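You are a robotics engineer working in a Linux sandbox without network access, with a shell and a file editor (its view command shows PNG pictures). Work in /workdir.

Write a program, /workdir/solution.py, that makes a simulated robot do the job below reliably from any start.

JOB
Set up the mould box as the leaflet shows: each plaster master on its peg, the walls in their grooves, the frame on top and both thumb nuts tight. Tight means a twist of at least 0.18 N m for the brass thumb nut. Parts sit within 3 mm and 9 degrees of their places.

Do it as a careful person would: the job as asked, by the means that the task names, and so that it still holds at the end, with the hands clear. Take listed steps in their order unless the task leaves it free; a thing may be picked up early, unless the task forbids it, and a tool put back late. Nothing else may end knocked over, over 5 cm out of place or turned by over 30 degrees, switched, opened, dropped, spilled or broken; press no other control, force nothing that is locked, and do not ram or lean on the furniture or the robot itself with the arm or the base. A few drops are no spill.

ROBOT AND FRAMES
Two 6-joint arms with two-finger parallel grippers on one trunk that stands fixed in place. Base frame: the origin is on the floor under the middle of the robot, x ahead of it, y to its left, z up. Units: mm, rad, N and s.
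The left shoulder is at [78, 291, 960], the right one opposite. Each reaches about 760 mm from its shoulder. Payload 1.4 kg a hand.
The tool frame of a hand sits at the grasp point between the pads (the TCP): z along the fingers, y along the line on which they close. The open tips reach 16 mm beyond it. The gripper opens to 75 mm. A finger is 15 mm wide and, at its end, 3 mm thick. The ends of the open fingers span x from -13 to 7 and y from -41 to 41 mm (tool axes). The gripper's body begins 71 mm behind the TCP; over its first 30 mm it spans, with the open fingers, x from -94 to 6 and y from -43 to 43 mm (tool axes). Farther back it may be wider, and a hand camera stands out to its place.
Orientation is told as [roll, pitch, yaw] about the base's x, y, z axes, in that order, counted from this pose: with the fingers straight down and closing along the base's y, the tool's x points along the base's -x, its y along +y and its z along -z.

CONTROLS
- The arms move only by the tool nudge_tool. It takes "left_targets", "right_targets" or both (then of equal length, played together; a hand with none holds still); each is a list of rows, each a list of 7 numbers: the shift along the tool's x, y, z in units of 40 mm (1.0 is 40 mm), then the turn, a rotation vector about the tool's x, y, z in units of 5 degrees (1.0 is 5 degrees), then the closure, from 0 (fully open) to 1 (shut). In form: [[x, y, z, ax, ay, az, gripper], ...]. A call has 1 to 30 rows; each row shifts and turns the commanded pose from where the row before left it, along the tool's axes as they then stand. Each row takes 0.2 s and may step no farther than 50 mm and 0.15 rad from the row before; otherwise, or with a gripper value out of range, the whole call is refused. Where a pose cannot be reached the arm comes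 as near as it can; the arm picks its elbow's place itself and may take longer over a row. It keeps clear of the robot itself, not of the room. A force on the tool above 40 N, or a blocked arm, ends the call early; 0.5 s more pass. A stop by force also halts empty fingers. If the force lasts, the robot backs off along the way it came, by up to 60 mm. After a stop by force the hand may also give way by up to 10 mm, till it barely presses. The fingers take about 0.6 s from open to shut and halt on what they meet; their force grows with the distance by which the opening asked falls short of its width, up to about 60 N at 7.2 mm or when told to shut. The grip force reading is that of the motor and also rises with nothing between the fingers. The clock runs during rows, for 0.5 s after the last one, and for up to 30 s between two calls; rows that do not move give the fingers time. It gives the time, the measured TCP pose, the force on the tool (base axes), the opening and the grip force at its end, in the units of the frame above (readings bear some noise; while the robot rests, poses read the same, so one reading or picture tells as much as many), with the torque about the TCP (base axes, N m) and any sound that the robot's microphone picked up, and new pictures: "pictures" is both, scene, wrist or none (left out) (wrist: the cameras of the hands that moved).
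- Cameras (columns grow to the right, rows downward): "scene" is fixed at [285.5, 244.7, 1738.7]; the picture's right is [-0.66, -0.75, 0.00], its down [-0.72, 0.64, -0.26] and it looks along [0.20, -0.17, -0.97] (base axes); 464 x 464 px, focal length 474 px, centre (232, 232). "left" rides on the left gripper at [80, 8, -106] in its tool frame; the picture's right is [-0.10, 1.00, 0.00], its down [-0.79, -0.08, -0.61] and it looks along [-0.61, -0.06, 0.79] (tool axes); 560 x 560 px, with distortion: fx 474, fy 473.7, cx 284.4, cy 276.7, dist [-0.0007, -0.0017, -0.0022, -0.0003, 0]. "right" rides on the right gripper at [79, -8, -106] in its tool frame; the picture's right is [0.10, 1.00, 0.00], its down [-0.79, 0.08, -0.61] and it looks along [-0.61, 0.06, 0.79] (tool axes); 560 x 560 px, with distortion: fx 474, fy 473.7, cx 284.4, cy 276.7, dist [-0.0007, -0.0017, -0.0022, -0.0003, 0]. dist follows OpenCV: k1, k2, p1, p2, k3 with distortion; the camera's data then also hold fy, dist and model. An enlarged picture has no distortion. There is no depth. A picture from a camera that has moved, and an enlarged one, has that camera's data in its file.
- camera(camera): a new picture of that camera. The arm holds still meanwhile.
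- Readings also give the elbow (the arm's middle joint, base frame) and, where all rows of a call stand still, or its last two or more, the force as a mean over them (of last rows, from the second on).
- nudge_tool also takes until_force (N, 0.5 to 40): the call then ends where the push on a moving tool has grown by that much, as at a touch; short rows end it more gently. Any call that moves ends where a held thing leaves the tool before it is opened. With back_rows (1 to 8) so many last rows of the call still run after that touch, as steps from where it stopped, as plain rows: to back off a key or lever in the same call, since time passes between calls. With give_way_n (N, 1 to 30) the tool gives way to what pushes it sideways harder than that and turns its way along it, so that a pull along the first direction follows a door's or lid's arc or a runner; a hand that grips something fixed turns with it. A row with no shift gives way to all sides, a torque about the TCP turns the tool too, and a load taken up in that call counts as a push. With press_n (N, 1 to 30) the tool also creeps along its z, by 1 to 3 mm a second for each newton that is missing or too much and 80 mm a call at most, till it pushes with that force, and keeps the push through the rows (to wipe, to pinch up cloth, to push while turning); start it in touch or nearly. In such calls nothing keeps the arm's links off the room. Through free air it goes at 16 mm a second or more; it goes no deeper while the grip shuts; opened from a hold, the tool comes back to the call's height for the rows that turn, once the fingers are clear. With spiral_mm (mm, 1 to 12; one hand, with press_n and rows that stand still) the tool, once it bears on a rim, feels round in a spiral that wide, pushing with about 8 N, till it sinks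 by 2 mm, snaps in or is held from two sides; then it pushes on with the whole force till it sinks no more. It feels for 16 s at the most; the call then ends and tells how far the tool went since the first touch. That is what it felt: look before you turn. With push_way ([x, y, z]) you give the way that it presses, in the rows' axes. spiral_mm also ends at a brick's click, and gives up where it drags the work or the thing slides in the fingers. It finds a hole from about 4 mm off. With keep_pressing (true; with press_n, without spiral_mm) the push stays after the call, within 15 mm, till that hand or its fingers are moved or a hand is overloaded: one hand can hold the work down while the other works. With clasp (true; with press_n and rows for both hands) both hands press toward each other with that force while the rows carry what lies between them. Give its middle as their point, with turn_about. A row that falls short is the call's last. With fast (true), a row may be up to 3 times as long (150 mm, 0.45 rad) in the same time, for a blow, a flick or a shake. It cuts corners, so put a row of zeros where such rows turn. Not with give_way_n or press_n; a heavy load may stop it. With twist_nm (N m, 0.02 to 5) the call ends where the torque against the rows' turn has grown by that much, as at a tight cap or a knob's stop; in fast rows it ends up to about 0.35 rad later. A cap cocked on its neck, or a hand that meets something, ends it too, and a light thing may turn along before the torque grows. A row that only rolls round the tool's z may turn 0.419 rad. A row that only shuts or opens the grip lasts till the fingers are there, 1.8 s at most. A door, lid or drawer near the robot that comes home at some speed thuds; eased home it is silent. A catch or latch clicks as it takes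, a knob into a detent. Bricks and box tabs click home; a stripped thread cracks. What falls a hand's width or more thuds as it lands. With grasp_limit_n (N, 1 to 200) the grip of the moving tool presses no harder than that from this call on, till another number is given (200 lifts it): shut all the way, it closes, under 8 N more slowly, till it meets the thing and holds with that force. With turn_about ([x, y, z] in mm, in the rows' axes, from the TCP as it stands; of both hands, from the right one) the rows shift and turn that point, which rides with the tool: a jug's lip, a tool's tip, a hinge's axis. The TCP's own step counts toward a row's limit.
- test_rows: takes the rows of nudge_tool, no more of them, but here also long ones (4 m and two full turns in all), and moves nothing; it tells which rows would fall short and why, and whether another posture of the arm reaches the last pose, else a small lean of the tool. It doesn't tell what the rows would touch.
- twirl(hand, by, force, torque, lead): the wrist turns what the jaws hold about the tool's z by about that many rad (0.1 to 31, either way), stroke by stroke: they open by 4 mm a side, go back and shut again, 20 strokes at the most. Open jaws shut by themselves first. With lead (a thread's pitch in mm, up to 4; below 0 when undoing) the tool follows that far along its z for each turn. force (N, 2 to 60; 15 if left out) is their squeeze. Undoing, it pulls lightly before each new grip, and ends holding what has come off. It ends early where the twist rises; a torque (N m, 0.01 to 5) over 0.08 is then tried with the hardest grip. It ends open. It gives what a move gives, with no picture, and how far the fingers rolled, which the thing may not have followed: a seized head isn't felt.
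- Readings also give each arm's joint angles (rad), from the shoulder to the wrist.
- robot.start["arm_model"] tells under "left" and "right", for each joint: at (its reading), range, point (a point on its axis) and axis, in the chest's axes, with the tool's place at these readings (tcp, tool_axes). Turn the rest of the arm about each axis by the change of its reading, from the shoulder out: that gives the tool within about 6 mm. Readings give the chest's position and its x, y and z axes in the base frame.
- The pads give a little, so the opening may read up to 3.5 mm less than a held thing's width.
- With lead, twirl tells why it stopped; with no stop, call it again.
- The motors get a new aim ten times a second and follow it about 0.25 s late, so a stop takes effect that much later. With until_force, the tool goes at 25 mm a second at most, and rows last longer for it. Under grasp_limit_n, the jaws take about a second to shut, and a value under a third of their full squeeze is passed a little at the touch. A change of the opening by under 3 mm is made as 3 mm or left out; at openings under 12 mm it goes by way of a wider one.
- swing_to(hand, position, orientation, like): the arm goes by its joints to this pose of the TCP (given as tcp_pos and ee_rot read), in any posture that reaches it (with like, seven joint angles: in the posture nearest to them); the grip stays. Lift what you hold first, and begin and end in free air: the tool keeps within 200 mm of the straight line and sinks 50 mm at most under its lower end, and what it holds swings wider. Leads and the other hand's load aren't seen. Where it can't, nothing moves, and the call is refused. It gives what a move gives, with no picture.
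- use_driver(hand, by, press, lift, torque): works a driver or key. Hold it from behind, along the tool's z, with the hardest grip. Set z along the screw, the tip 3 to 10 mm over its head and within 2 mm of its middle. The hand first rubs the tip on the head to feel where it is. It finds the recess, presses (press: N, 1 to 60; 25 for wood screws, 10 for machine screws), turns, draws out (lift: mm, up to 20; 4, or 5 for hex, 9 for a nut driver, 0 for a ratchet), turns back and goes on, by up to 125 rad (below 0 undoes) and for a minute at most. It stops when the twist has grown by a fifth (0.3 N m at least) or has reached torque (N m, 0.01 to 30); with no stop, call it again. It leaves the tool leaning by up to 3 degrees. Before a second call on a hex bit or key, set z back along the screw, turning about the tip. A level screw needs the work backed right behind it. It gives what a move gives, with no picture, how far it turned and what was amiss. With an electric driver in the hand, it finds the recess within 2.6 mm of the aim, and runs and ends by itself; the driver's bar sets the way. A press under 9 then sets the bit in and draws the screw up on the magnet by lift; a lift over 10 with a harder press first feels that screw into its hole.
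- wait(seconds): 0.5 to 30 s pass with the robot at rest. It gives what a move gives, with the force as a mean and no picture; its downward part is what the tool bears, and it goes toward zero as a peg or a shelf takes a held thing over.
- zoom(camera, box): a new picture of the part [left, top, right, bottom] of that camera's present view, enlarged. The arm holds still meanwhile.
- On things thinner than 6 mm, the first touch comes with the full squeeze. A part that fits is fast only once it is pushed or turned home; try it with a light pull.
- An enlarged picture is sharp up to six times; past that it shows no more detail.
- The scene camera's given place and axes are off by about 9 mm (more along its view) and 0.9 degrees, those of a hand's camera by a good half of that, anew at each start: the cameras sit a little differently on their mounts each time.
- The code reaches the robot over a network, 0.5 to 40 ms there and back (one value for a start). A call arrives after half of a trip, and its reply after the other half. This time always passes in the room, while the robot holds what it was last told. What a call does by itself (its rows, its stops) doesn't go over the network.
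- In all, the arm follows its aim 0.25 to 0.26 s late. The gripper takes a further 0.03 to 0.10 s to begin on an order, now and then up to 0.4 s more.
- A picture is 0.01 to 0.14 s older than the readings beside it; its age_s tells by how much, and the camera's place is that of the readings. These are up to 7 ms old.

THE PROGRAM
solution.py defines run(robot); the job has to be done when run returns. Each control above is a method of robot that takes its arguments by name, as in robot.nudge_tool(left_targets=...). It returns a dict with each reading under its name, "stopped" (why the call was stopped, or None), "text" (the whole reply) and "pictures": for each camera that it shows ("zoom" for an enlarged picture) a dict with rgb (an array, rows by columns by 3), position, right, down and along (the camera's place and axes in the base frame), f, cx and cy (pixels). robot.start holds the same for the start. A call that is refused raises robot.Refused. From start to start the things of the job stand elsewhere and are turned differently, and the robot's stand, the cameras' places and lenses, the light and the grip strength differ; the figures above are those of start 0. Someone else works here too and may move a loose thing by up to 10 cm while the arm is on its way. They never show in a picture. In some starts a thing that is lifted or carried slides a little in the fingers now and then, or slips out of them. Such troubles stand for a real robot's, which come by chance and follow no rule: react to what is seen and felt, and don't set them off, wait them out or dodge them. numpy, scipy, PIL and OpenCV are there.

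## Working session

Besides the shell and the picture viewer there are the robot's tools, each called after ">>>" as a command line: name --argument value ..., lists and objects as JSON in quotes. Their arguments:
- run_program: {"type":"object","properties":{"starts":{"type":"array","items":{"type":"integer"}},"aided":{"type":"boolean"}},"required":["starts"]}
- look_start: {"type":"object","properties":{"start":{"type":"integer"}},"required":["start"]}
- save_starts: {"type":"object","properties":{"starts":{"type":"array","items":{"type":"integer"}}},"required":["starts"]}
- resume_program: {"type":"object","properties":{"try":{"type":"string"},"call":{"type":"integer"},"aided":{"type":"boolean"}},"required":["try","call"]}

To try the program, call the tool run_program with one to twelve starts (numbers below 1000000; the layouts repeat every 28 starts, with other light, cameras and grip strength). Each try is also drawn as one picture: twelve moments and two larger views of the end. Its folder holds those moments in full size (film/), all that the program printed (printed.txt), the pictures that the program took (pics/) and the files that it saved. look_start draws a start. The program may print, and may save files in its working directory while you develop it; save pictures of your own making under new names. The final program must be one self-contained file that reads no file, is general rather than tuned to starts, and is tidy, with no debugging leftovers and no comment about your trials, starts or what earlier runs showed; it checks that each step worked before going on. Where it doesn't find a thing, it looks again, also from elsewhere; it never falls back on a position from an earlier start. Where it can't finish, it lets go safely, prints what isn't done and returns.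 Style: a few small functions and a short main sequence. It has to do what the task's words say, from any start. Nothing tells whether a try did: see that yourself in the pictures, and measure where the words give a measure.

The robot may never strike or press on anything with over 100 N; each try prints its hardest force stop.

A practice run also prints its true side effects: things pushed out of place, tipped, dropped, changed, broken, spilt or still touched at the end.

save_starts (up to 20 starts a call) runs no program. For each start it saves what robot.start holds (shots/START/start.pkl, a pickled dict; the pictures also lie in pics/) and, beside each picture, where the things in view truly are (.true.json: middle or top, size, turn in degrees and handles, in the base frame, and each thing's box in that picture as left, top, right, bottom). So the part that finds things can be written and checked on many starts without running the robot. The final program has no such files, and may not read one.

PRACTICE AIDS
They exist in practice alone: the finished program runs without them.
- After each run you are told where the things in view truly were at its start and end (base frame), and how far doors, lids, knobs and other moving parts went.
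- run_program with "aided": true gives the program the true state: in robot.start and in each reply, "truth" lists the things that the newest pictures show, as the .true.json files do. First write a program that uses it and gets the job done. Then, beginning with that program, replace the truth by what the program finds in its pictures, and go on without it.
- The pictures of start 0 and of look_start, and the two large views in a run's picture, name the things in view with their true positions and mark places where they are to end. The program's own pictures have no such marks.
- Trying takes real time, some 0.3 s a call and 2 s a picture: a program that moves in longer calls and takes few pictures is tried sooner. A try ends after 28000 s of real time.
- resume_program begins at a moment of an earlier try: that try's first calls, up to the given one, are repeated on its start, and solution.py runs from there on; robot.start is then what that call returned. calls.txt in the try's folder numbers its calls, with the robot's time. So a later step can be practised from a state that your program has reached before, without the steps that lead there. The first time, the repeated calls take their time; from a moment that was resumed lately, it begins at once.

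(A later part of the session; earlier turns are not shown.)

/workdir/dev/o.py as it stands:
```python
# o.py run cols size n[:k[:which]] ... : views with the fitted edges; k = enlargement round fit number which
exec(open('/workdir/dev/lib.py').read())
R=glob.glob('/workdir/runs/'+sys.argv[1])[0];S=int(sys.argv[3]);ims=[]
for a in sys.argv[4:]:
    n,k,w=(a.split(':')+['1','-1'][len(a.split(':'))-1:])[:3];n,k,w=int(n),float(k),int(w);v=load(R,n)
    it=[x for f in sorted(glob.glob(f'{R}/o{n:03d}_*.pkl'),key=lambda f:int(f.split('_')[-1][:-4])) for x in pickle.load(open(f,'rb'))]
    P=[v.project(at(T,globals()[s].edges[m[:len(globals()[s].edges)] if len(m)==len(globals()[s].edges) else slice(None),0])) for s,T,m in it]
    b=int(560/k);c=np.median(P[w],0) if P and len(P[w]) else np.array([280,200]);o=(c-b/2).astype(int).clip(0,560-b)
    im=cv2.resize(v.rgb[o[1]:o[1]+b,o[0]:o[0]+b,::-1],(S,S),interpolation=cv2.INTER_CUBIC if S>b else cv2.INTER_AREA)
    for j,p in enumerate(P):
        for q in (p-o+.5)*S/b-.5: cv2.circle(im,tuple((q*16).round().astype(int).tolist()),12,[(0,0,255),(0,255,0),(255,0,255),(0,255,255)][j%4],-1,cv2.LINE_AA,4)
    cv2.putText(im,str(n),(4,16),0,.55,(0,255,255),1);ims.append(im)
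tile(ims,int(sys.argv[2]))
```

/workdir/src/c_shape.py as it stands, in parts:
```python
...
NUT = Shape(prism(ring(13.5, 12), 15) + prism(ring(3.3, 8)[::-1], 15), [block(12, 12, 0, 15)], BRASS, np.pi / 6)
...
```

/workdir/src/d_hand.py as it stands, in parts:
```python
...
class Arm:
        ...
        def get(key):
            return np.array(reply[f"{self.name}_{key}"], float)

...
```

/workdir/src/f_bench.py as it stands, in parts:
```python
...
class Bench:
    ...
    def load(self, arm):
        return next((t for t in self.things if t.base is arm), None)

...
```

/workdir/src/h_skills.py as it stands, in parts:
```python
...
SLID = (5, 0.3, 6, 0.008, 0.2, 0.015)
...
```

>>> run_program --starts '[3,5,20,21]' --aided true

```text
start 3: the program ran to its end; ended at 449 s after 281 calls; force stops 0; side effects: mo frame is still touched; picture: runs/021_start3/film.png
truly, at the start (base frame, mm): grooved mould plate middle [443.0, 191.0, 776.0], turned 80.0 degrees; wall block master middle [295.0, 494.0, 749.0], turned 9.0 degrees; double step master middle [255.0, 376.0, 751.0], turned -101.0 degrees; fluted column master middle [296.0, 314.0, 752.0], turned -6.0 degrees; floor square master middle [257.0, 131.0, 746.0], turned -66.0 degrees; long mould wall middle [488.0, 380.0, 767.0], turned -118.0 degrees; short mould wall middle [414.0, 420.0, 767.0], turned -118.0 degrees; long mould wall middle [451.0, 400.0, 767.0], turned -118.0 degrees; short mould wall middle [377.0, 439.0, 767.0], turned -118.0 degrees; clamping frame middle [430.0, -34.0, 757.0], turned -108.0 degrees; brass thumb nut middle [236.0, -36.0, 747.0], turned -171.0 degrees; brass thumb nut middle [315.0, 69.0, 747.0], turned 88.0 degrees; slotted parts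 holder middle [432.0, 410.0, 749.0], turned -118.0 degrees; ribbed parts rest middle [430.0, -34.0, 747.0], turned -108.0 degrees
truly, at the end (base frame, mm): grooved mould plate middle [443.0, 191.0, 776.0], turned 80.0 degrees; wall block master middle [422.0, 168.0, 763.0], turned 80.0 degrees; double step master middle [433.0, 220.0, 765.0], turned 80.0 degrees; fluted column master middle [503.0, 199.0, 767.0], turned -48.0 degrees; floor square master middle [454.0, 160.0, 760.0], turned 80.0 degrees; long mould wall middle [486.0, 182.0, 770.0], turned -100.0 degrees; short mould wall middle [453.0, 247.0, 779.0], turned 170.0 degrees; long mould wall middle [400.0, 199.0, 770.0], turned 80.0 degrees; short mould wall middle [433.0, 132.0, 770.0], turned 170.0 degrees; clamping frame middle [436.0, 183.0, 850.0], turned -100.0 degrees; brass thumb nut middle [236.0, -36.0, 747.0], turned -171.0 degrees; brass thumb nut middle [315.0, 69.0, 747.0], turned 88.0 degrees; slotted parts holder middle [432.0, 410.0, 749.0], turned -118.0 degrees; ribbed parts rest middle [429.0, -34.0, 747.0], turned -108.0 degrees; leaflet middle [721.0, 69.0, 873.0], turned -84.0 degrees
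the plate is not where it was

start 5: the program ran to its end; ended at 167 s after 89 calls; force stops 0; side effects: none; picture: runs/021_start5/film.png
truly, at the start (base frame, mm): grooved mould plate middle [467.0, 130.0, 776.0], turned 127.0 degrees; wall block master middle [349.0, 303.0, 749.0], turned -139.0 degrees; double step master middle [326.0, 199.0, 751.0], turned -101.0 degrees; fluted column master middle [307.0, -159.0, 752.0], turned 91.0 degrees; floor square master middle [351.0, -178.0, 746.0], turned -49.0 degrees; long mould wall middle [541.0, 356.0, 767.0], turned -89.0 degrees; short mould wall middle [457.0, 355.0, 767.0], turned -89.0 degrees; long mould wall middle [499.0, 356.0, 767.0], turned -89.0 degrees; short mould wall middle [415.0, 355.0, 767.0], turned -89.0 degrees; clamping frame middle [494.0, -130.0, 757.0], turned -83.0 degrees; brass thumb nut middle [582.0, -208.0, 747.0], turned 87.0 degrees; brass thumb nut middle [255.0, -155.0, 747.0], turned 114.0 degrees; ribbed parts rest middle [494.0, -130.0, 747.0], turned -83.0 degrees; slotted parts holder middle [478.0, 356.0, 749.0], turned -89.0 degrees
truly, at the end (base frame, mm): grooved mould plate middle [361.0, 51.0, 776.0], turned 127.0 degrees; wall block master middle [363.0, 20.0, 763.0], turned -54.0 degrees; double step master middle [326.0, 199.0, 751.0], turned -101.0 degrees; fluted column master middle [307.0, -159.0, 752.0], turned 91.0 degrees; floor square master middle [351.0, -178.0, 746.0], turned -49.0 degrees; long mould wall middle [541.0, 356.0, 767.0], turned -89.0 degrees; short mould wall middle [457.0, 355.0, 767.0], turned -89.0 degrees; long mould wall middle [499.0, 356.0, 767.0], turned -89.0 degrees; short mould wall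 middle [415.0, 355.0, 767.0], turned -89.0 degrees; clamping frame middle [494.0, -130.0, 757.0], turned -83.0 degrees; brass thumb nut middle [582.0, -208.0, 747.0], turned 87.0 degrees; brass thumb nut middle [255.0, -155.0, 747.0], turned 114.0 degrees; slotted parts holder middle [478.0, 356.0, 749.0], turned -89.0 degrees; ribbed parts rest middle [494.0, -130.0, 747.0], turned -83.0 degrees; leaflet middle [734.0, 21.0, 873.0], turned -97.0 degrees
the double step is not where it was

start 20: the program ran to its end; ended at 191 s after 109 calls; force stops 0; side effects: none; picture: runs/021_start20/film.png
truly, at the start (base frame, mm): grooved mould plate middle [474.0, 91.0, 776.0], turned 102.0 degrees; wall block master middle [237.0, 155.0, 749.0], turned 120.0 degrees; double step master middle [278.0, 70.0, 751.0], turned -56.0 degrees; fluted column master middle [242.0, -113.0, 752.0], turned -36.0 degrees; floor square master middle [342.0, 13.0, 746.0], turned -129.0 degrees; long mould wall middle [524.0, 297.0, 767.0], turned -78.0 degrees; short mould wall middle [442.0, 280.0, 767.0], turned -78.0 degrees; long mould wall middle [483.0, 289.0, 767.0], turned -78.0 degrees; short mould wall middle [400.0, 272.0, 767.0], turned -78.0 degrees; clamping frame middle [509.0, -152.0, 757.0], turned -81.0 degrees; brass thumb nut middle [337.0, -103.0, 747.0], turned -24.0 degrees; brass thumb nut middle [308.0, -222.0, 747.0], turned -55.0 degrees; ribbed parts rest middle [509.0, -152.0, 747.0], turned -81.0 degrees; slotted parts holder middle [462.0, 285.0, 749.0], turned -78.0 degrees
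truly, at the end (base frame, mm): grooved mould plate middle [417.0, 87.0, 776.0], turned 139.0 degrees; wall block master middle [237.0, 187.0, 749.0], turned 120.0 degrees; double step master middle [236.0, -14.0, 751.0], turned -49.0 degrees; fluted column master middle [242.0, -113.0, 752.0], turned -36.0 degrees; floor square master middle [342.0, 13.0, 746.0], turned -129.0 degrees; long mould wall middle [524.0, 297.0, 767.0], turned -78.0 degrees; short mould wall middle [442.0, 280.0, 767.0], turned -78.0 degrees; long mould wall middle [483.0, 289.0, 767.0], turned -78.0 degrees; short mould wall middle [400.0, 272.0, 767.0], turned -78.0 degrees; clamping frame middle [509.0, -152.0, 757.0], turned -81.0 degrees; brass thumb nut middle [337.0, -103.0, 747.0], turned -24.0 degrees; brass thumb nut middle [308.0, -222.0, 747.0], turned -55.0 degrees; slotted parts holder middle [462.0, 285.0, 749.0], turned -78.0 degrees; ribbed parts rest middle [509.0, -152.0, 747.0], turned -81.0 degrees; leaflet middle [686.0, 140.0, 873.0], turned -90.0 degrees
the wall block is out of reach

start 21: the program ran to its end; ended at 398 s after 244 calls; force stops 0; side effects: none; picture: runs/021_start21/film.png
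truly, at the start (base frame, mm): grooved mould plate middle [311.0, 152.0, 776.0], turned -148.0 degrees; wall block master middle [237.0, 506.0, 749.0], turned -70.0 degrees; double step master middle [390.0, 541.0, 751.0], turned 20.0 degrees; fluted column master middle [485.0, 218.0, 752.0], turned 171.0 degrees; floor square master middle [272.0, -63.0, 746.0], turned -174.0 degrees; long mould wall middle [455.0, 375.0, 767.0], turned -102.0 degrees; short mould wall middle [373.0, 393.0, 767.0], turned -102.0 degrees; long mould wall middle [414.0, 384.0, 767.0], turned -102.0 degrees; short mould wall middle [332.0, 402.0, 767.0], turned -102.0 degrees; clamping frame middle [374.0, -124.0, 757.0], turned -84.0 degrees; brass thumb nut middle [459.0, 169.0, 747.0], turned -101.0 degrees; brass thumb nut middle [472.0, 35.0, 747.0], turned 5.0 degrees; slotted parts holder middle [394.0, 389.0, 749.0], turned -102.0 degrees; ribbed parts rest middle [374.0, -124.0, 747.0], turned -84.0 degrees
truly, at the end (base frame, mm): grooved mould plate middle [334.0, 110.0, 776.0], turned -161.0 degrees; wall block master middle [365.0, 102.0, 763.0], turned -161.0 degrees; double step master middle [313.0, 87.0, 765.0], turned -161.0 degrees; fluted column master middle [306.0, 121.0, 766.0], turned -170.0 degrees; floor square master middle [356.0, 135.0, 760.0], turned 109.0 degrees; long mould wall middle [322.0, 147.0, 770.0], turned 19.0 degrees; short mould wall middle [371.0, 394.0, 767.0], turned -102.0 degrees; long mould wall middle [347.0, 73.0, 770.0], turned -161.0 degrees; short mould wall middle [390.0, 130.0, 770.0], turned 109.0 degrees; clamping frame middle [374.0, -124.0, 757.0], turned -84.0 degrees; brass thumb nut middle [459.0, 169.0, 747.0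], turned -101.0 degrees; brass thumb nut middle [472.0, 35.0, 747.0], turned 5.0 degrees; slotted parts holder middle [393.0, 389.0, 749.0], turned -102.0 degrees; ribbed parts rest middle [374.0, -124.0, 747.0], turned -84.0 degrees; leaflet middle [688.0, 165.0, 873.0], turned -91.0 degrees
the short wall is not where it was
```

```bash
cd /workdir; cat > dev/k.sh <<'EOF'
#!/bin/bash
# k.sh run [from to] : key lines, or all lines between two calls
d=$(ls -d /workdir/runs/$1* | head -1)
if [ -z "$2" ]; then grep -E "GRASP|TRY|SEATED|TROUBLE|TEXT|STOP|SLID|stuck|unseen|slid;|NOGRID|NUT|RECOVER" $d/log.txt | cut -c1-${W:-150}
else awk -v a=$2 -v b=$3 '$1>=a && $1<=b' $d/log.txt | grep -v -E "${X:-pulse|CHECK}" | cut -c1-${W:-150}; fi
EOF
chmod +x dev/k.sh; dev/k.sh 021_start3; echo; dev/k.sh 021_start21
```

```text
42 GRASP wall block left cost 2.26 at (282.2,510.7) lean 0.0 to (408.6,184.2)
62   TRY 0 wall block (0.4,0.4,-0.1) (-0.2,0.1,0.4) depth 6.01 F (-2.2,1.2,2.7)
67 SEATED wall block True (-0.3,0.4,-0.2) (0.4,0,0)
67 GRASP double step left cost 3.73 at (242.1,392.3) lean 0.0 to (419.9,236.9)
89   TRY 0 double step (-0.7,0.3,0.6) (-0.4,-0.4,-0.6) depth 5.19 F (0.4,-1.1,4)
94 SEATED double step True (0,0.1,0) (0,-0.1,0.1)
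94 GRASP column left cost 1.24 at (282.6,330.4) lean 0.0 to (452.6,227.2)
106  SLID (2,-1.6,-2.1) (-13.8,-16.8,0) s 0.39
108  SLID (3.8,-3.1,-6.3) (-17.4,-20.8,-0.1) s 0.55
111 TEXT nudge_tool ['left hand out of reach, approached as far as the arm can: row 1 (row 1: joint 4 at its end (1 is at the shoulder); short by 4.0 
111 STOP
113 TEXT nudge_tool ['left hand out of reach, approached as far as the arm can: row 1 (row 1: joint 4 at its end (1 is at the shoulder); short by 6.0 
113 STOP
115 TEXT nudge_tool ['left hand out of reach, approached as far as the arm can: row 1 (row 1: joint 4 at its end (1 is at the shoulder); short by 7.0 
115 STOP
118   TRY 0 column (36.2,13.7,-5.9) (6.9,-14.9,-0.6) depth 8.51 F (1.9,-1.1,11.2)
123 SEATED column False (0,0,0) (0,0,0)
123 GRASP floor square left cost 3.1 at (244.1,146.8) lean 0.0 to (440.8,176.4)
147   TRY 0 floor square (-0.2,-3.1,6.1) (-0.4,0.8,0.4) depth -0.38 F (-1.3,0.3,5.6)
154   TRY 1 floor square (0.5,0.4,0) (0,0,0) depth 5.96 F (-4.5,0.3,-0.7)
159 SEATED floor square True (-0.3,0.3,0) (0.3,0,0.5)
159 GRASP long wall left cost 3.59 at (437.6,416.2) lean 0.0 to (391.5,213.5)
176   TRY 0 long wall (-0.1,0.2,0.4) (-0.1,0.2,-0.2) depth 5.35 F (0.2,-0.7,-0.7)
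181 SEATED long wall True (0.2,-0.1,0) (0.1,0.1,0.1)
181 GRASP long wall left cost 3.46 at (474.5,396.3) lean 0.0 to (468.4,200)
202   TRY 0 long wall (0.4,2.1,5) (0.3,0.3,-0.2) depth 0.65 F (2.3,-1.7,4.7)
210   TRY 1 long wall (-1.2,-0.3,-0.6) (0.1,0,0.2) depth 6.53 F (-2,0.1,-0.2)
215 SEATED long wall True (-0.7,-0.2,0.1) (0.2,0,0.2)
215 GRASP short wall left cost 4.95 at (363.4,455.7) lean 0.0 to (419.7,148.7)
235   TRY 0 short wall (-1,0.1,39.9) (-0.1,-0.3,-0.1) depth 3.9 F (-4.7,1.9,-1)
240 SEATED short wall True (-0.2,-0.6,-0.3) (0,0,-0.4)
240 GRASP short wall left cost 4.81 at (400.5,435.8) lean 0.0 to (440.1,265.2)
261   TRY 0 short wall (-4.9,-3.7,34.1) (-0.6,1.2,0.4) depth 9.08 F (-0.8,-0.2,0.1)
262   stuck at 9.07
267 SEATED short wall False (0.9,3,0) (0,0,0)
267 GRASP frame left cost 1.47 at (416.4,-17.6) lean 0.0 to (428.8,204.9)
281 TROUBLE the plate is not where it was

14  VIEW 6 NOGRID (0,0,0)
42 GRASP plate left cost 2.36 at (296.8,168) lean 0.0 to (320,120)
52   slid; miss (2.5,-3.3,-0.8) (-0.1,-0.3,0.2) F (-0.7,1.6,0.7,-0.2,0,-0.1)
57 GRASP wall block left cost 3.27 at (222.7,523) lean 0.0 to (348.3,117.6)
75   TRY 0 wall block (-0.1,0.8,0.5) (0.3,-0.2,0.1) depth 5.39 F (0.2,-1,-0.8)
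80 SEATED wall block True (-0.2,0.6,0.6) (-0.6,-0.4,0.5)
80 GRASP double step left cost 5.97 at (375.4,557.9) lean 0.45 to (328,292)
97 GRASP double step left cost 3.16 at (322.9,291.6) lean 0.0 to (296.4,102.2)
117   TRY 0 double step (0.3,0.5,-0.9) (0.2,0,-0.2) depth 6.84 F (-1.2,0.3,2.4)
122 SEATED double step True (0.2,0.1,-0.1) (0.2,0,-0.1)
122 GRASP column left cost 1.23 at (471.2,234.1) lean 0.0 to (289.4,135.7)
132  SLID (0,-4.4,-6.6) (-25.8,-0.4,0.2) s 0.64
139   TRY 0 column (-0.3,0.2,0.1) (0.1,-0.2,0.2) depth 5.83 F (-0.6,-0.1,-1)
144 SEATED column True (1.2,0.7,0) (0.1,0,-0.1)
144 GRASP floor square left cost 3.09 at (257.6,-46.5) lean 0.0 to (339.5,149.5)
163   TRY 0 floor square (0,0.2,0.4) (0,0,0.1) depth 5.57 F (0.7,0.2,0.5)
168 SEATED floor square True (-0.2,0.2,-0.2) (0,0,-0.1)
168 GRASP long wall left cost 3.38 at (399.9,400.8) lean 0.0 to (330.6,88.4)
187   TRY 0 long wall (-0.6,0.2,0.6) (0.1,0.2,0) depth 5.16 F (0.9,-0.2,-0.8)
192 SEATED long wall True (0,0.1,-0.1) (-0.1,0.1,-0.1)
192 GRASP long wall left cost 5.4 at (440.9,392) lean 0.0 to (305.6,162.4)
210   TRY 0 long wall (1,0,0.3) (0.1,-0.1,-0.1) depth 5.63 F (-0.6,0.4,0.7)
215 SEATED long wall True (0.3,-0.1,0.5) (0.1,0.2,0)
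215 GRASP short wall left cost 4.94 at (317.9,419.1) lean 0.0 to (373.9,144.5)
236   TRY 0 short wall (0.1,0.5,38.1) (0.1,-0.3,0.1) depth 5.72 F (0.1,-0.1,-0.5)
241 SEATED short wall True (-0.6,-0.1,-0.5) (-0.2,-0.2,0.3)
241 GRASP short wall left cost 21.22 at (358.9,410) lean 0.0 to (280,276)
244 TROUBLE the short wall is not where it was
```

```bash
cd /workdir && X="pulse|CHECK| go " dev/k.sh 021_start3 94 108; echo; X="pulse|CHECK| go " dev/k.sh 021_start21 122 135; echo; X="pulse|CHECK| go " dev/k.sh 021_start3 240 281
```

```text
94  VIEW 33  (-0.8,1.2,-1)
94  sight plate (-0.2,0,0) (0,0,0) s 0.88 T[-1.0,0.5,0.0 y0 t0]
94  sight double step (-0.1,0.1,0) (0.1,0,0.1) s 0.64 T[-1.1,0.7,-0.0 y0 t0]
94 SEATED double step True (0,0.1,0) (0,-0.1,0.1)
94 GRASP column left cost 1.24 at (282.6,330.4) lean 0.0 to (452.6,227.2)
95 left carry (282,330,817) h 811.38 room 17.56 miss (2.9,-1.6,-0.5)
96  VIEW 34  (-0.6,-0.8,1)
96  sight column (0.1,-0.2,0) (0,0,-0.3) s 0.92 T[-1.0,0.9,0.0 y5 t0]
99  VIEW 35  (-0.2,0,0.3)
99  sight column (0,0.1,0) (0,0,0.2) s 0.84 T[-0.9,1.0,0.0 y5 t0]
102  grip 0 -> 20.1 20.7
102   grasp miss (0.2,0,-0.1) (-0.1,0.1,0) extra 20.0
104  VIEW 36  (0.1,-0.6,0.1)
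104  load column (0.1,0,0.1) (0,-0.1,0) s 0.35 T[-0.6,0.7,0.0 y6 t0]
105 left carry (452,228,812) h 833.8 room 16.24 miss (1,0.3,-0.3)
106  VIEW 37  (0.7,2,-2.1)
106  load column (0,0,0) (0,0,0) s 0.29 T[-0.4,0.5,0.2 y6 t0]
106  SLID (2,-1.6,-2.1) (-13.8,-16.8,0) s 0.39
106  sight plate (0,-0.1,0) (0,0,0) s 0.93 T[-0.9,0.4,0.0 y0 t0]
108  VIEW 38  (0.3,0.7,0.2)
108  load column (0,0,-0.2) (-0.1,-0.1,0) s 0.35 T[-0.8,0.3,-0.1 y6 t0]
108  SLID (3.8,-3.1,-6.3) (-17.4,-20.8,-0.1) s 0.55
108  sight plate (0,0,0) (0,0,0) s 0.9 T[-0.9,0.4,0.0 y0 t0]

122  VIEW 40  (-0.2,0.8,-0.8)
122  sight plate (-0.1,0,0) (0,0,0) s 0.92 T[-1.5,1.1,0.0 y-0 t0]
122  sight double step (-0.2,-0.1,-0.1) (-0.2,-0.1,-0.1) s 0.69 T[-1.4,0.8,-0.1 y-0 t0]
122 SEATED double step True (0.2,0.1,-0.1) (0.2,0,-0.1)
122 GRASP column left cost 1.23 at (471.2,234.1) lean 0.0 to (289.4,135.7)
123 left carry (471,235,817) h 847.1 room 19.05 miss (0,-1.8,-4.5)
124  VIEW 41  (-0.5,-3.1,1.6)
124  sight column (-0.4,-0.1,0) (0,0,0) s 0.87 T[-1.9,0.7,0.0 y10 t0]
128  VIEW 42  (-0.5,-0.8,-0.4)
128  sight column (-0.1,0,0) (0,0,0.2) s 0.8 T[-2.0,0.7,0.0 y10 t0]
130  grip 0 -> 20.0 21.4
130   grasp miss (0.5,1.6,0.4) (-0.2,0.1,-0.1) extra 20.0
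132  VIEW 43  (0.1,0,-0.1)
132  load column (0,-0.1,0.1) (-0.1,0,0) s 0.32 T[-1.8,1.2,-0.4 y11 t1]
132  SLID (0,-4.4,-6.6) (-25.8,-0.4,0.2) s 0.64
133 left carry (292,128,818) h 856.92 room 16.46 miss (4.1,1.6,1.4)
134  VIEW 44  (2.3,-0.6,-2.3)
134  load column (0,-0.1,0.1) (0,0,0) s 0.6 T[-3.1,5.2,-6.6 y9 t26]
134  sight plate (-0.1,0,0) (0,0,0) s 0.9 T[-1.6,1.1,0.0 y-0 t0]

240  VIEW 72  (-0.1,1.4,-0.1)
240  sight plate (0.8,0.4,0) (0,0,-0.2) s 0.48 T[-0.0,1.0,0.0 y0 t0]
240  sight short wall (0,0.1,-0.3) (0,0,-0.4) s 0.93 T[-1.1,1.1,-0.3 y-1 t0]
240 SEATED short wall True (-0.2,-0.6,-0.3) (0,0,-0.4)
240 GRASP short wall left cost 4.81 at (400.5,435.8) lean 0.0 to (440.1,265.2)
241 left carry (400,435,844) h 845.38 room 17.38 miss (1.1,-1.5,0.6)
242  VIEW 73  (1.7,-1.1,1.5)
242  sight short wall (-0.3,0.2,0) (0,0,0.1) s 0.9 T[-0.5,0.7,0.0 y-0 t0]
244  VIEW 74  (0.1,-0.8,0)
244  sight short wall (0,0.1,0) (0,0,0) s 0.89 T[-0.5,0.8,0.0 y-0 t0]
247  grip 0 -> 5.1 55.2
247   grasp miss (-1.4,-0.9,-0.9) (0.2,-0.5,0) extra 20.0
249  VIEW 75  (-0.2,-0.2,-0.2)
249  load short wall (0,0,-0.5) (0.5,-0.3,-0.1) s 0.58 T[-1.1,1.1,0.6 y-0 t0]
250 left carry (438,266,866) h 872.17 room 16.52 miss (-0.6,0.1,0.5)
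251  VIEW 76  (0.6,1.1,-0.1)
251  load short wall (0,0,0.1) (0,0.1,0.1) s 0.64 T[-0.1,1.2,0.6 y0 t0]
251  sight plate (-1,-0.6,0) (0,0,-0.3) s 0.5 T[-1.8,0.0,0.0 y0 t0]
253  VIEW 77  (0.6,0.9,0.1)
253  load short wall (0,0,0) (0,0,0) s 0.64 T[0.3,0.9,0.2 y-0 t1]
253  sight plate (-0.2,-1.4,0) (0,0,0.2) s 0.51 T[-1.9,-1.4,0.0 y0 t0]
258   before (-0.4,-0.1,48) (0,0.3,0.1)
259   landed (1.4,-0.4,41.2) (0,-0.4,-0.1) 2.5
261  VIEW 78  (0,-0.9,0)
261  load short wall (0,0,-0.1) (0,0,0) s 0.63 T[-0.8,0.8,0.1 y0 t2]
261  sight plate (-0.3,-1.2,0) (0,0,-0.5) s 0.16 T[-2.2,-2.6,0.0 y1 t0]
261   TRY 0 short wall (-4.9,-3.7,34.1) (-0.6,1.2,0.4) depth 9.08 F (-0.8,-0.2,0.1)
262   stuck at 9.07
263   down (1.6,-1.9,7.7) (-0.4,-0.4,0.1) F (-1.4,-0.5,7.3)
265  grip 11.6 -> 12.0 0.0
267  VIEW 79  (-0.8,0.9,-0.1)
267  sight plate (0,-0.6,0) (0,0,-1.6) s 0.1 T[-1.9,-2.0,0.0 y-0 t0]
267  sight short wall (-0.6,-1.9,0.1) (1.7,-0.7,-3.2) s 0.39 T[-0.7,2.5,-8.9 y-6 t0]
267 SEATED short wall False (0.9,3,0) (0,0,0)
267 GRASP frame left cost 1.47 at (416.4,-17.6) lean 0.0 to (428.8,204.9)
268 left carry (379,-4,820) h 844.0 room 15.88 miss (4.5,1,-1.4)
269  VIEW 80  (-1.4,-0.5,-3.8)
269  sight frame (0,-0.2,0) (0,0,0) s 0.96 T[-1.3,0.9,0.0 y-0 t0]
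272  VIEW 81  (1.8,1.9,-0.4)
272  sight frame (0,0,0) (0,0,0.1) s 0.95 T[-1.3,0.9,0.0 y-0 t0]
277  grip 0 -> 12.6 41.3
277   grasp miss (-1.9,3,-2.6) (-0.3,0.3,-0.1) extra 20.0
279  VIEW 82  (-0.2,0.2,0)
279  load frame (0,-0.2,-0.1) (-0.1,0,0) s 0.94 T[-0.5,0.4,-0.1 y-0 t1]
280 left carry (388,215,851) h 841.48 room 17.8 miss (4.7,2.1,-1.7)
281  VIEW 83  (0.6,-3.6,3.6)
281  load frame (0,-0.1,0) (0,0,0) s 0.92 T[-0.9,0.6,0.5 y0 t1]
281  sight plate (-0.2,4.9,0) (0,0,1.2) s 0.32 T[-2.1,3.6,0.0 y2 t0]
281 TROUBLE the plate is not where it was
```

```bash
cd /workdir && python3 dev/o.py 021_start3 4 480 36:2.5:0 37:2.5:0 72 76 78 79 83 82
```

```text
(no output)
```

View /workdir/v/a.png

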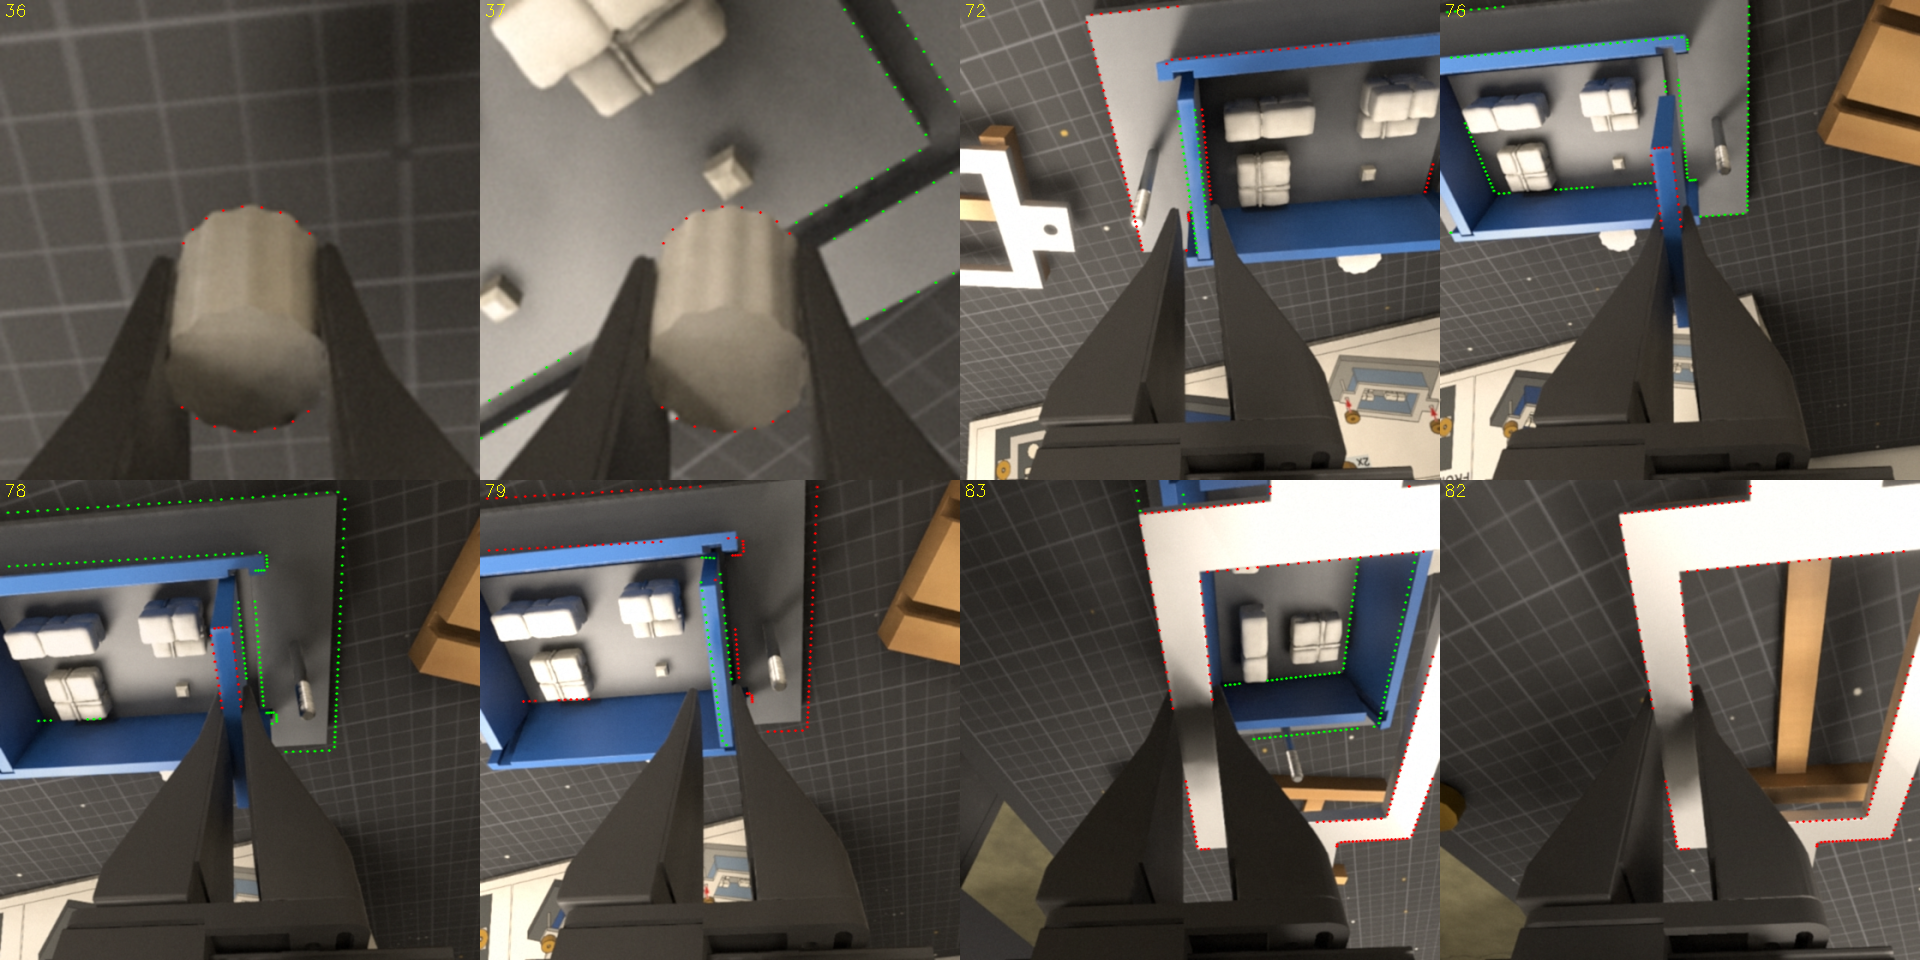

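```bash
cd /workdir && X="pulse|CHECK| go " dev/k.sh 021_start21 236 244; echo; X="pulse|CHECK| go " dev/k.sh 021_start5 42 62;X="pulse|CHECK| go " dev/k.sh 021_start5 86 90; echo; dev/k.sh 021_start20; grep -E "^42 " runs/021_start20/log.txt runs/021_start5/log.txt -h| grep -E "block|step|column|floor|nut" | head -14
```

```text
236  VIEW 74  (0.2,0.2,0.3)
236  load short wall (-0.1,0.2,0.1) (0.2,0,0.1) s 0.68 T[-1.4,1.4,0.1 y-0 t1]
236  sight plate (0,0.1,0) (0,0,0) s 0.66 T[-1.6,1.2,0.0 y-0 t0]
236   TRY 0 short wall (0.1,0.5,38.1) (0.1,-0.3,0.1) depth 5.72 F (0.1,-0.1,-0.5)
237   down (0.2,-0.1,-0.1) (0.1,-0.4,0.1) F (-2.5,0.3,1.9)
239  grip 11.5 -> 11.0 0.0
241  VIEW 75  (0.3,0.7,-0.5)
241  sight plate (0,0.1,0) (0,0,0) s 0.6 T[-1.6,1.3,0.0 y-0 t0]
241  sight short wall (0,0.6,-0.5) (-0.2,0.1,0.3) s 0.99 T[-1.9,0.8,-0.5 y0 t0]
241 SEATED short wall True (-0.6,-0.1,-0.5) (-0.2,-0.2,0.3)
241 GRASP short wall left cost 21.22 at (358.9,410) lean 0.0 to (280,276)
243 left carry (359,409,844) h 851.64 room 23.54 miss (1,0,2.8)
244  VIEW 76  (2.9,-1.9,1.5)
244  sight short wall (-2.4,0.2,0) (0,0,3.5) s 0.31 T[-2.2,0.9,0.0 y3 t7]
244 TROUBLE the short wall is not where it was

42  VIEW 19  (0.5,0.3,0.9)
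42 right mount (5,-1,-3.1) 0.9
42 wall block (335.4,318.9) 41.0 0.94
42 double step (316.8,210) 36.7 0.4
42 column (293.6,-143.3) 8.78 0.94
42 floor square (338.2,-161.9) 41.51 0.86
42 thumb nut (568.6,-192) -0.17 0.79
42 thumb nut (241.3,-139.9) 0.79 0.67
42 GRASP plate left cost 2.5 at (453.7,145.7) lean 0.0 to (340,60)
43 right carry (240,-380,960) h 960.0 room 25.0 miss (0.1,1.5,-1.1)
44 left carry (411,115,820) h 820.5 room 17.67 miss (-1,1.9,-3.3)
45  VIEW 20  (4.5,4.7,-0.4)
45  sight plate (-0.1,-0.2,0) (0,0,0) s 0.91 T[-1.1,0.2,0.0 y-0 t0]
49  VIEW 21  (0.7,1.5,0.2)
49  sight plate (0.1,-0.1,0) (0,0,0) s 0.93 T[-1.0,0.1,0.0 y-0 t0]
56  grip 0 -> 19.2 51.0
56   grasp miss (0.5,-0.4,0.2) (0,0.4,0) extra 4.5
57   slid; miss (-5.5,-0.6,-2.6) (0.5,0.4,0) F (1.3,1.1,0.3,-0.1,0.2,0)
59  grip 24.2 -> 24.4 0.1
62  VIEW 22  (-1,2.2,-2.8)
62  sight plate (1.8,5.9,0) (0,0,-0.1) s 0.9 T[-1.2,-0.0,0.0 y-0 t0]
62 GRASP wall block left cost 3.64 at (335.4,318.9) lean 0.0 to (349.4,35.3)
87  VIEW 29  (0.3,0.5,-0.8)
87  sight plate (0,0.1,0) (0,0,0) s 0.93 T[-1.3,0.2,0.0 y-0 t0]
87  sight wall block (0.3,0.1,-0.1) (0.2,-0.4,-0.3) s 0.84 T[-1.2,0.2,0.4 y0 t0]
87 SEATED wall block True (0.1,0.3,-0.1) (0.5,-0.1,-0.3)
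87 GRASP double step left cost 3.09 at (316.8,210) lean 0.0 to (318.6,80)
88 left carry (316,211,814) h 846.82 room 18.82 miss (1.9,0.6,0.4)
89  VIEW 30  (0.6,-1.3,1.1)
89  sight double step (-0.6,3.6,0) (0,0,2.9) s 0.34 T[2.5,-0.7,0.0 y141 t0]
89 TROUBLE the double step is not where it was

14  VIEW 6 NOGRID (0,0,0)
42 GRASP plate left cost 2.64 at (460.5,105.8) lean 0.0 to (400,100)
53   slid; miss (-1.4,-0.2,-0.1) (0.2,0.2,1.3) F (4.1,-2.5,-0.5,0.1,0.1,-0.2)
58 GRASP wall block left cost 3.49 at (223.8,170.2) lean 0.0 to (232,180)
75 GRASP wall block left cost 3.37 at (225.8,185.1) lean 0.0 to (232,196)
92 GRASP wall block left cost 3.3 at (226.8,199.2) lean 0.0 to (232,196)
109 TROUBLE the wall block is out of reach
42 wall block (223.8,170.2) 119.1 0.81
42 double step (265.1,85) -57.0 0.77
42 column (229.2,-98.1) 0.2 0.88
42 floor square (328.8,27.8) 51.26 0.79
42 thumb nut (323.3,-88.1) -3.55 0.63
42 thumb nut (294.6,-207.6) -1.0 0.76
42 wall block (335.4,318.9) 41.0 0.94
42 double step (316.8,210) 36.7 0.4
42 column (293.6,-143.3) 8.78 0.94
42 floor square (338.2,-161.9) 41.51 0.86
42 thumb nut (568.6,-192) -0.17 0.79
42 thumb nut (241.3,-139.9) 0.79 0.67
```

```bash
cd /workdir && python3 dev/o.py 021_start21 2 480 76 75; cp v/a.png v/b.png; python3 dev/o.py 021_start5 2 480 30:2 22; python3 -c "
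import cv2,numpy as np
cv2.imwrite('v/a.png',np.hstack([cv2.imread('v/b.png'),cv2.imread('v/a.png')]))"; python3 - <<'EOF'
import pickle,glob
for f in sorted(glob.glob('/workdir/runs/021_start20/v0*.pkl'))[18:]:
    t=[x for x in pickle.load(open(f,'rb'))['truth'] or [] if 'step' in x['name']]
    if t: print(f[-7:-4],t[0].get('centre'),end='; ')
EOF
```

```text
018 [278.0, 70.0, 751.0]; 019 [278.0, 70.0, 751.0]; 020 [278.0, 70.0, 751.0]; 021 [278.0, 70.0, 751.0]; 022 [278.0, 70.0, 751.0]; 023 [236.0, -14.0, 751.0]; 024 [236.0, -14.0, 751.0]; 025 [236.0, -14.0, 751.0]; 026 [236.0, -14.0, 751.0]; 027 [236.0, -14.0, 751.0]; 028 [236.0, -14.0, 751.0]; 029 [236.0, -14.0, 751.0]; 030 [236.0, -14.0, 751.0]; 031 [236.0, -14.0, 751.0]; 032 [236.0, -14.0, 751.0]; 033 [236.0, -14.0, 751.0]; 034 [236.0, -14.0, 751.0]; 
```

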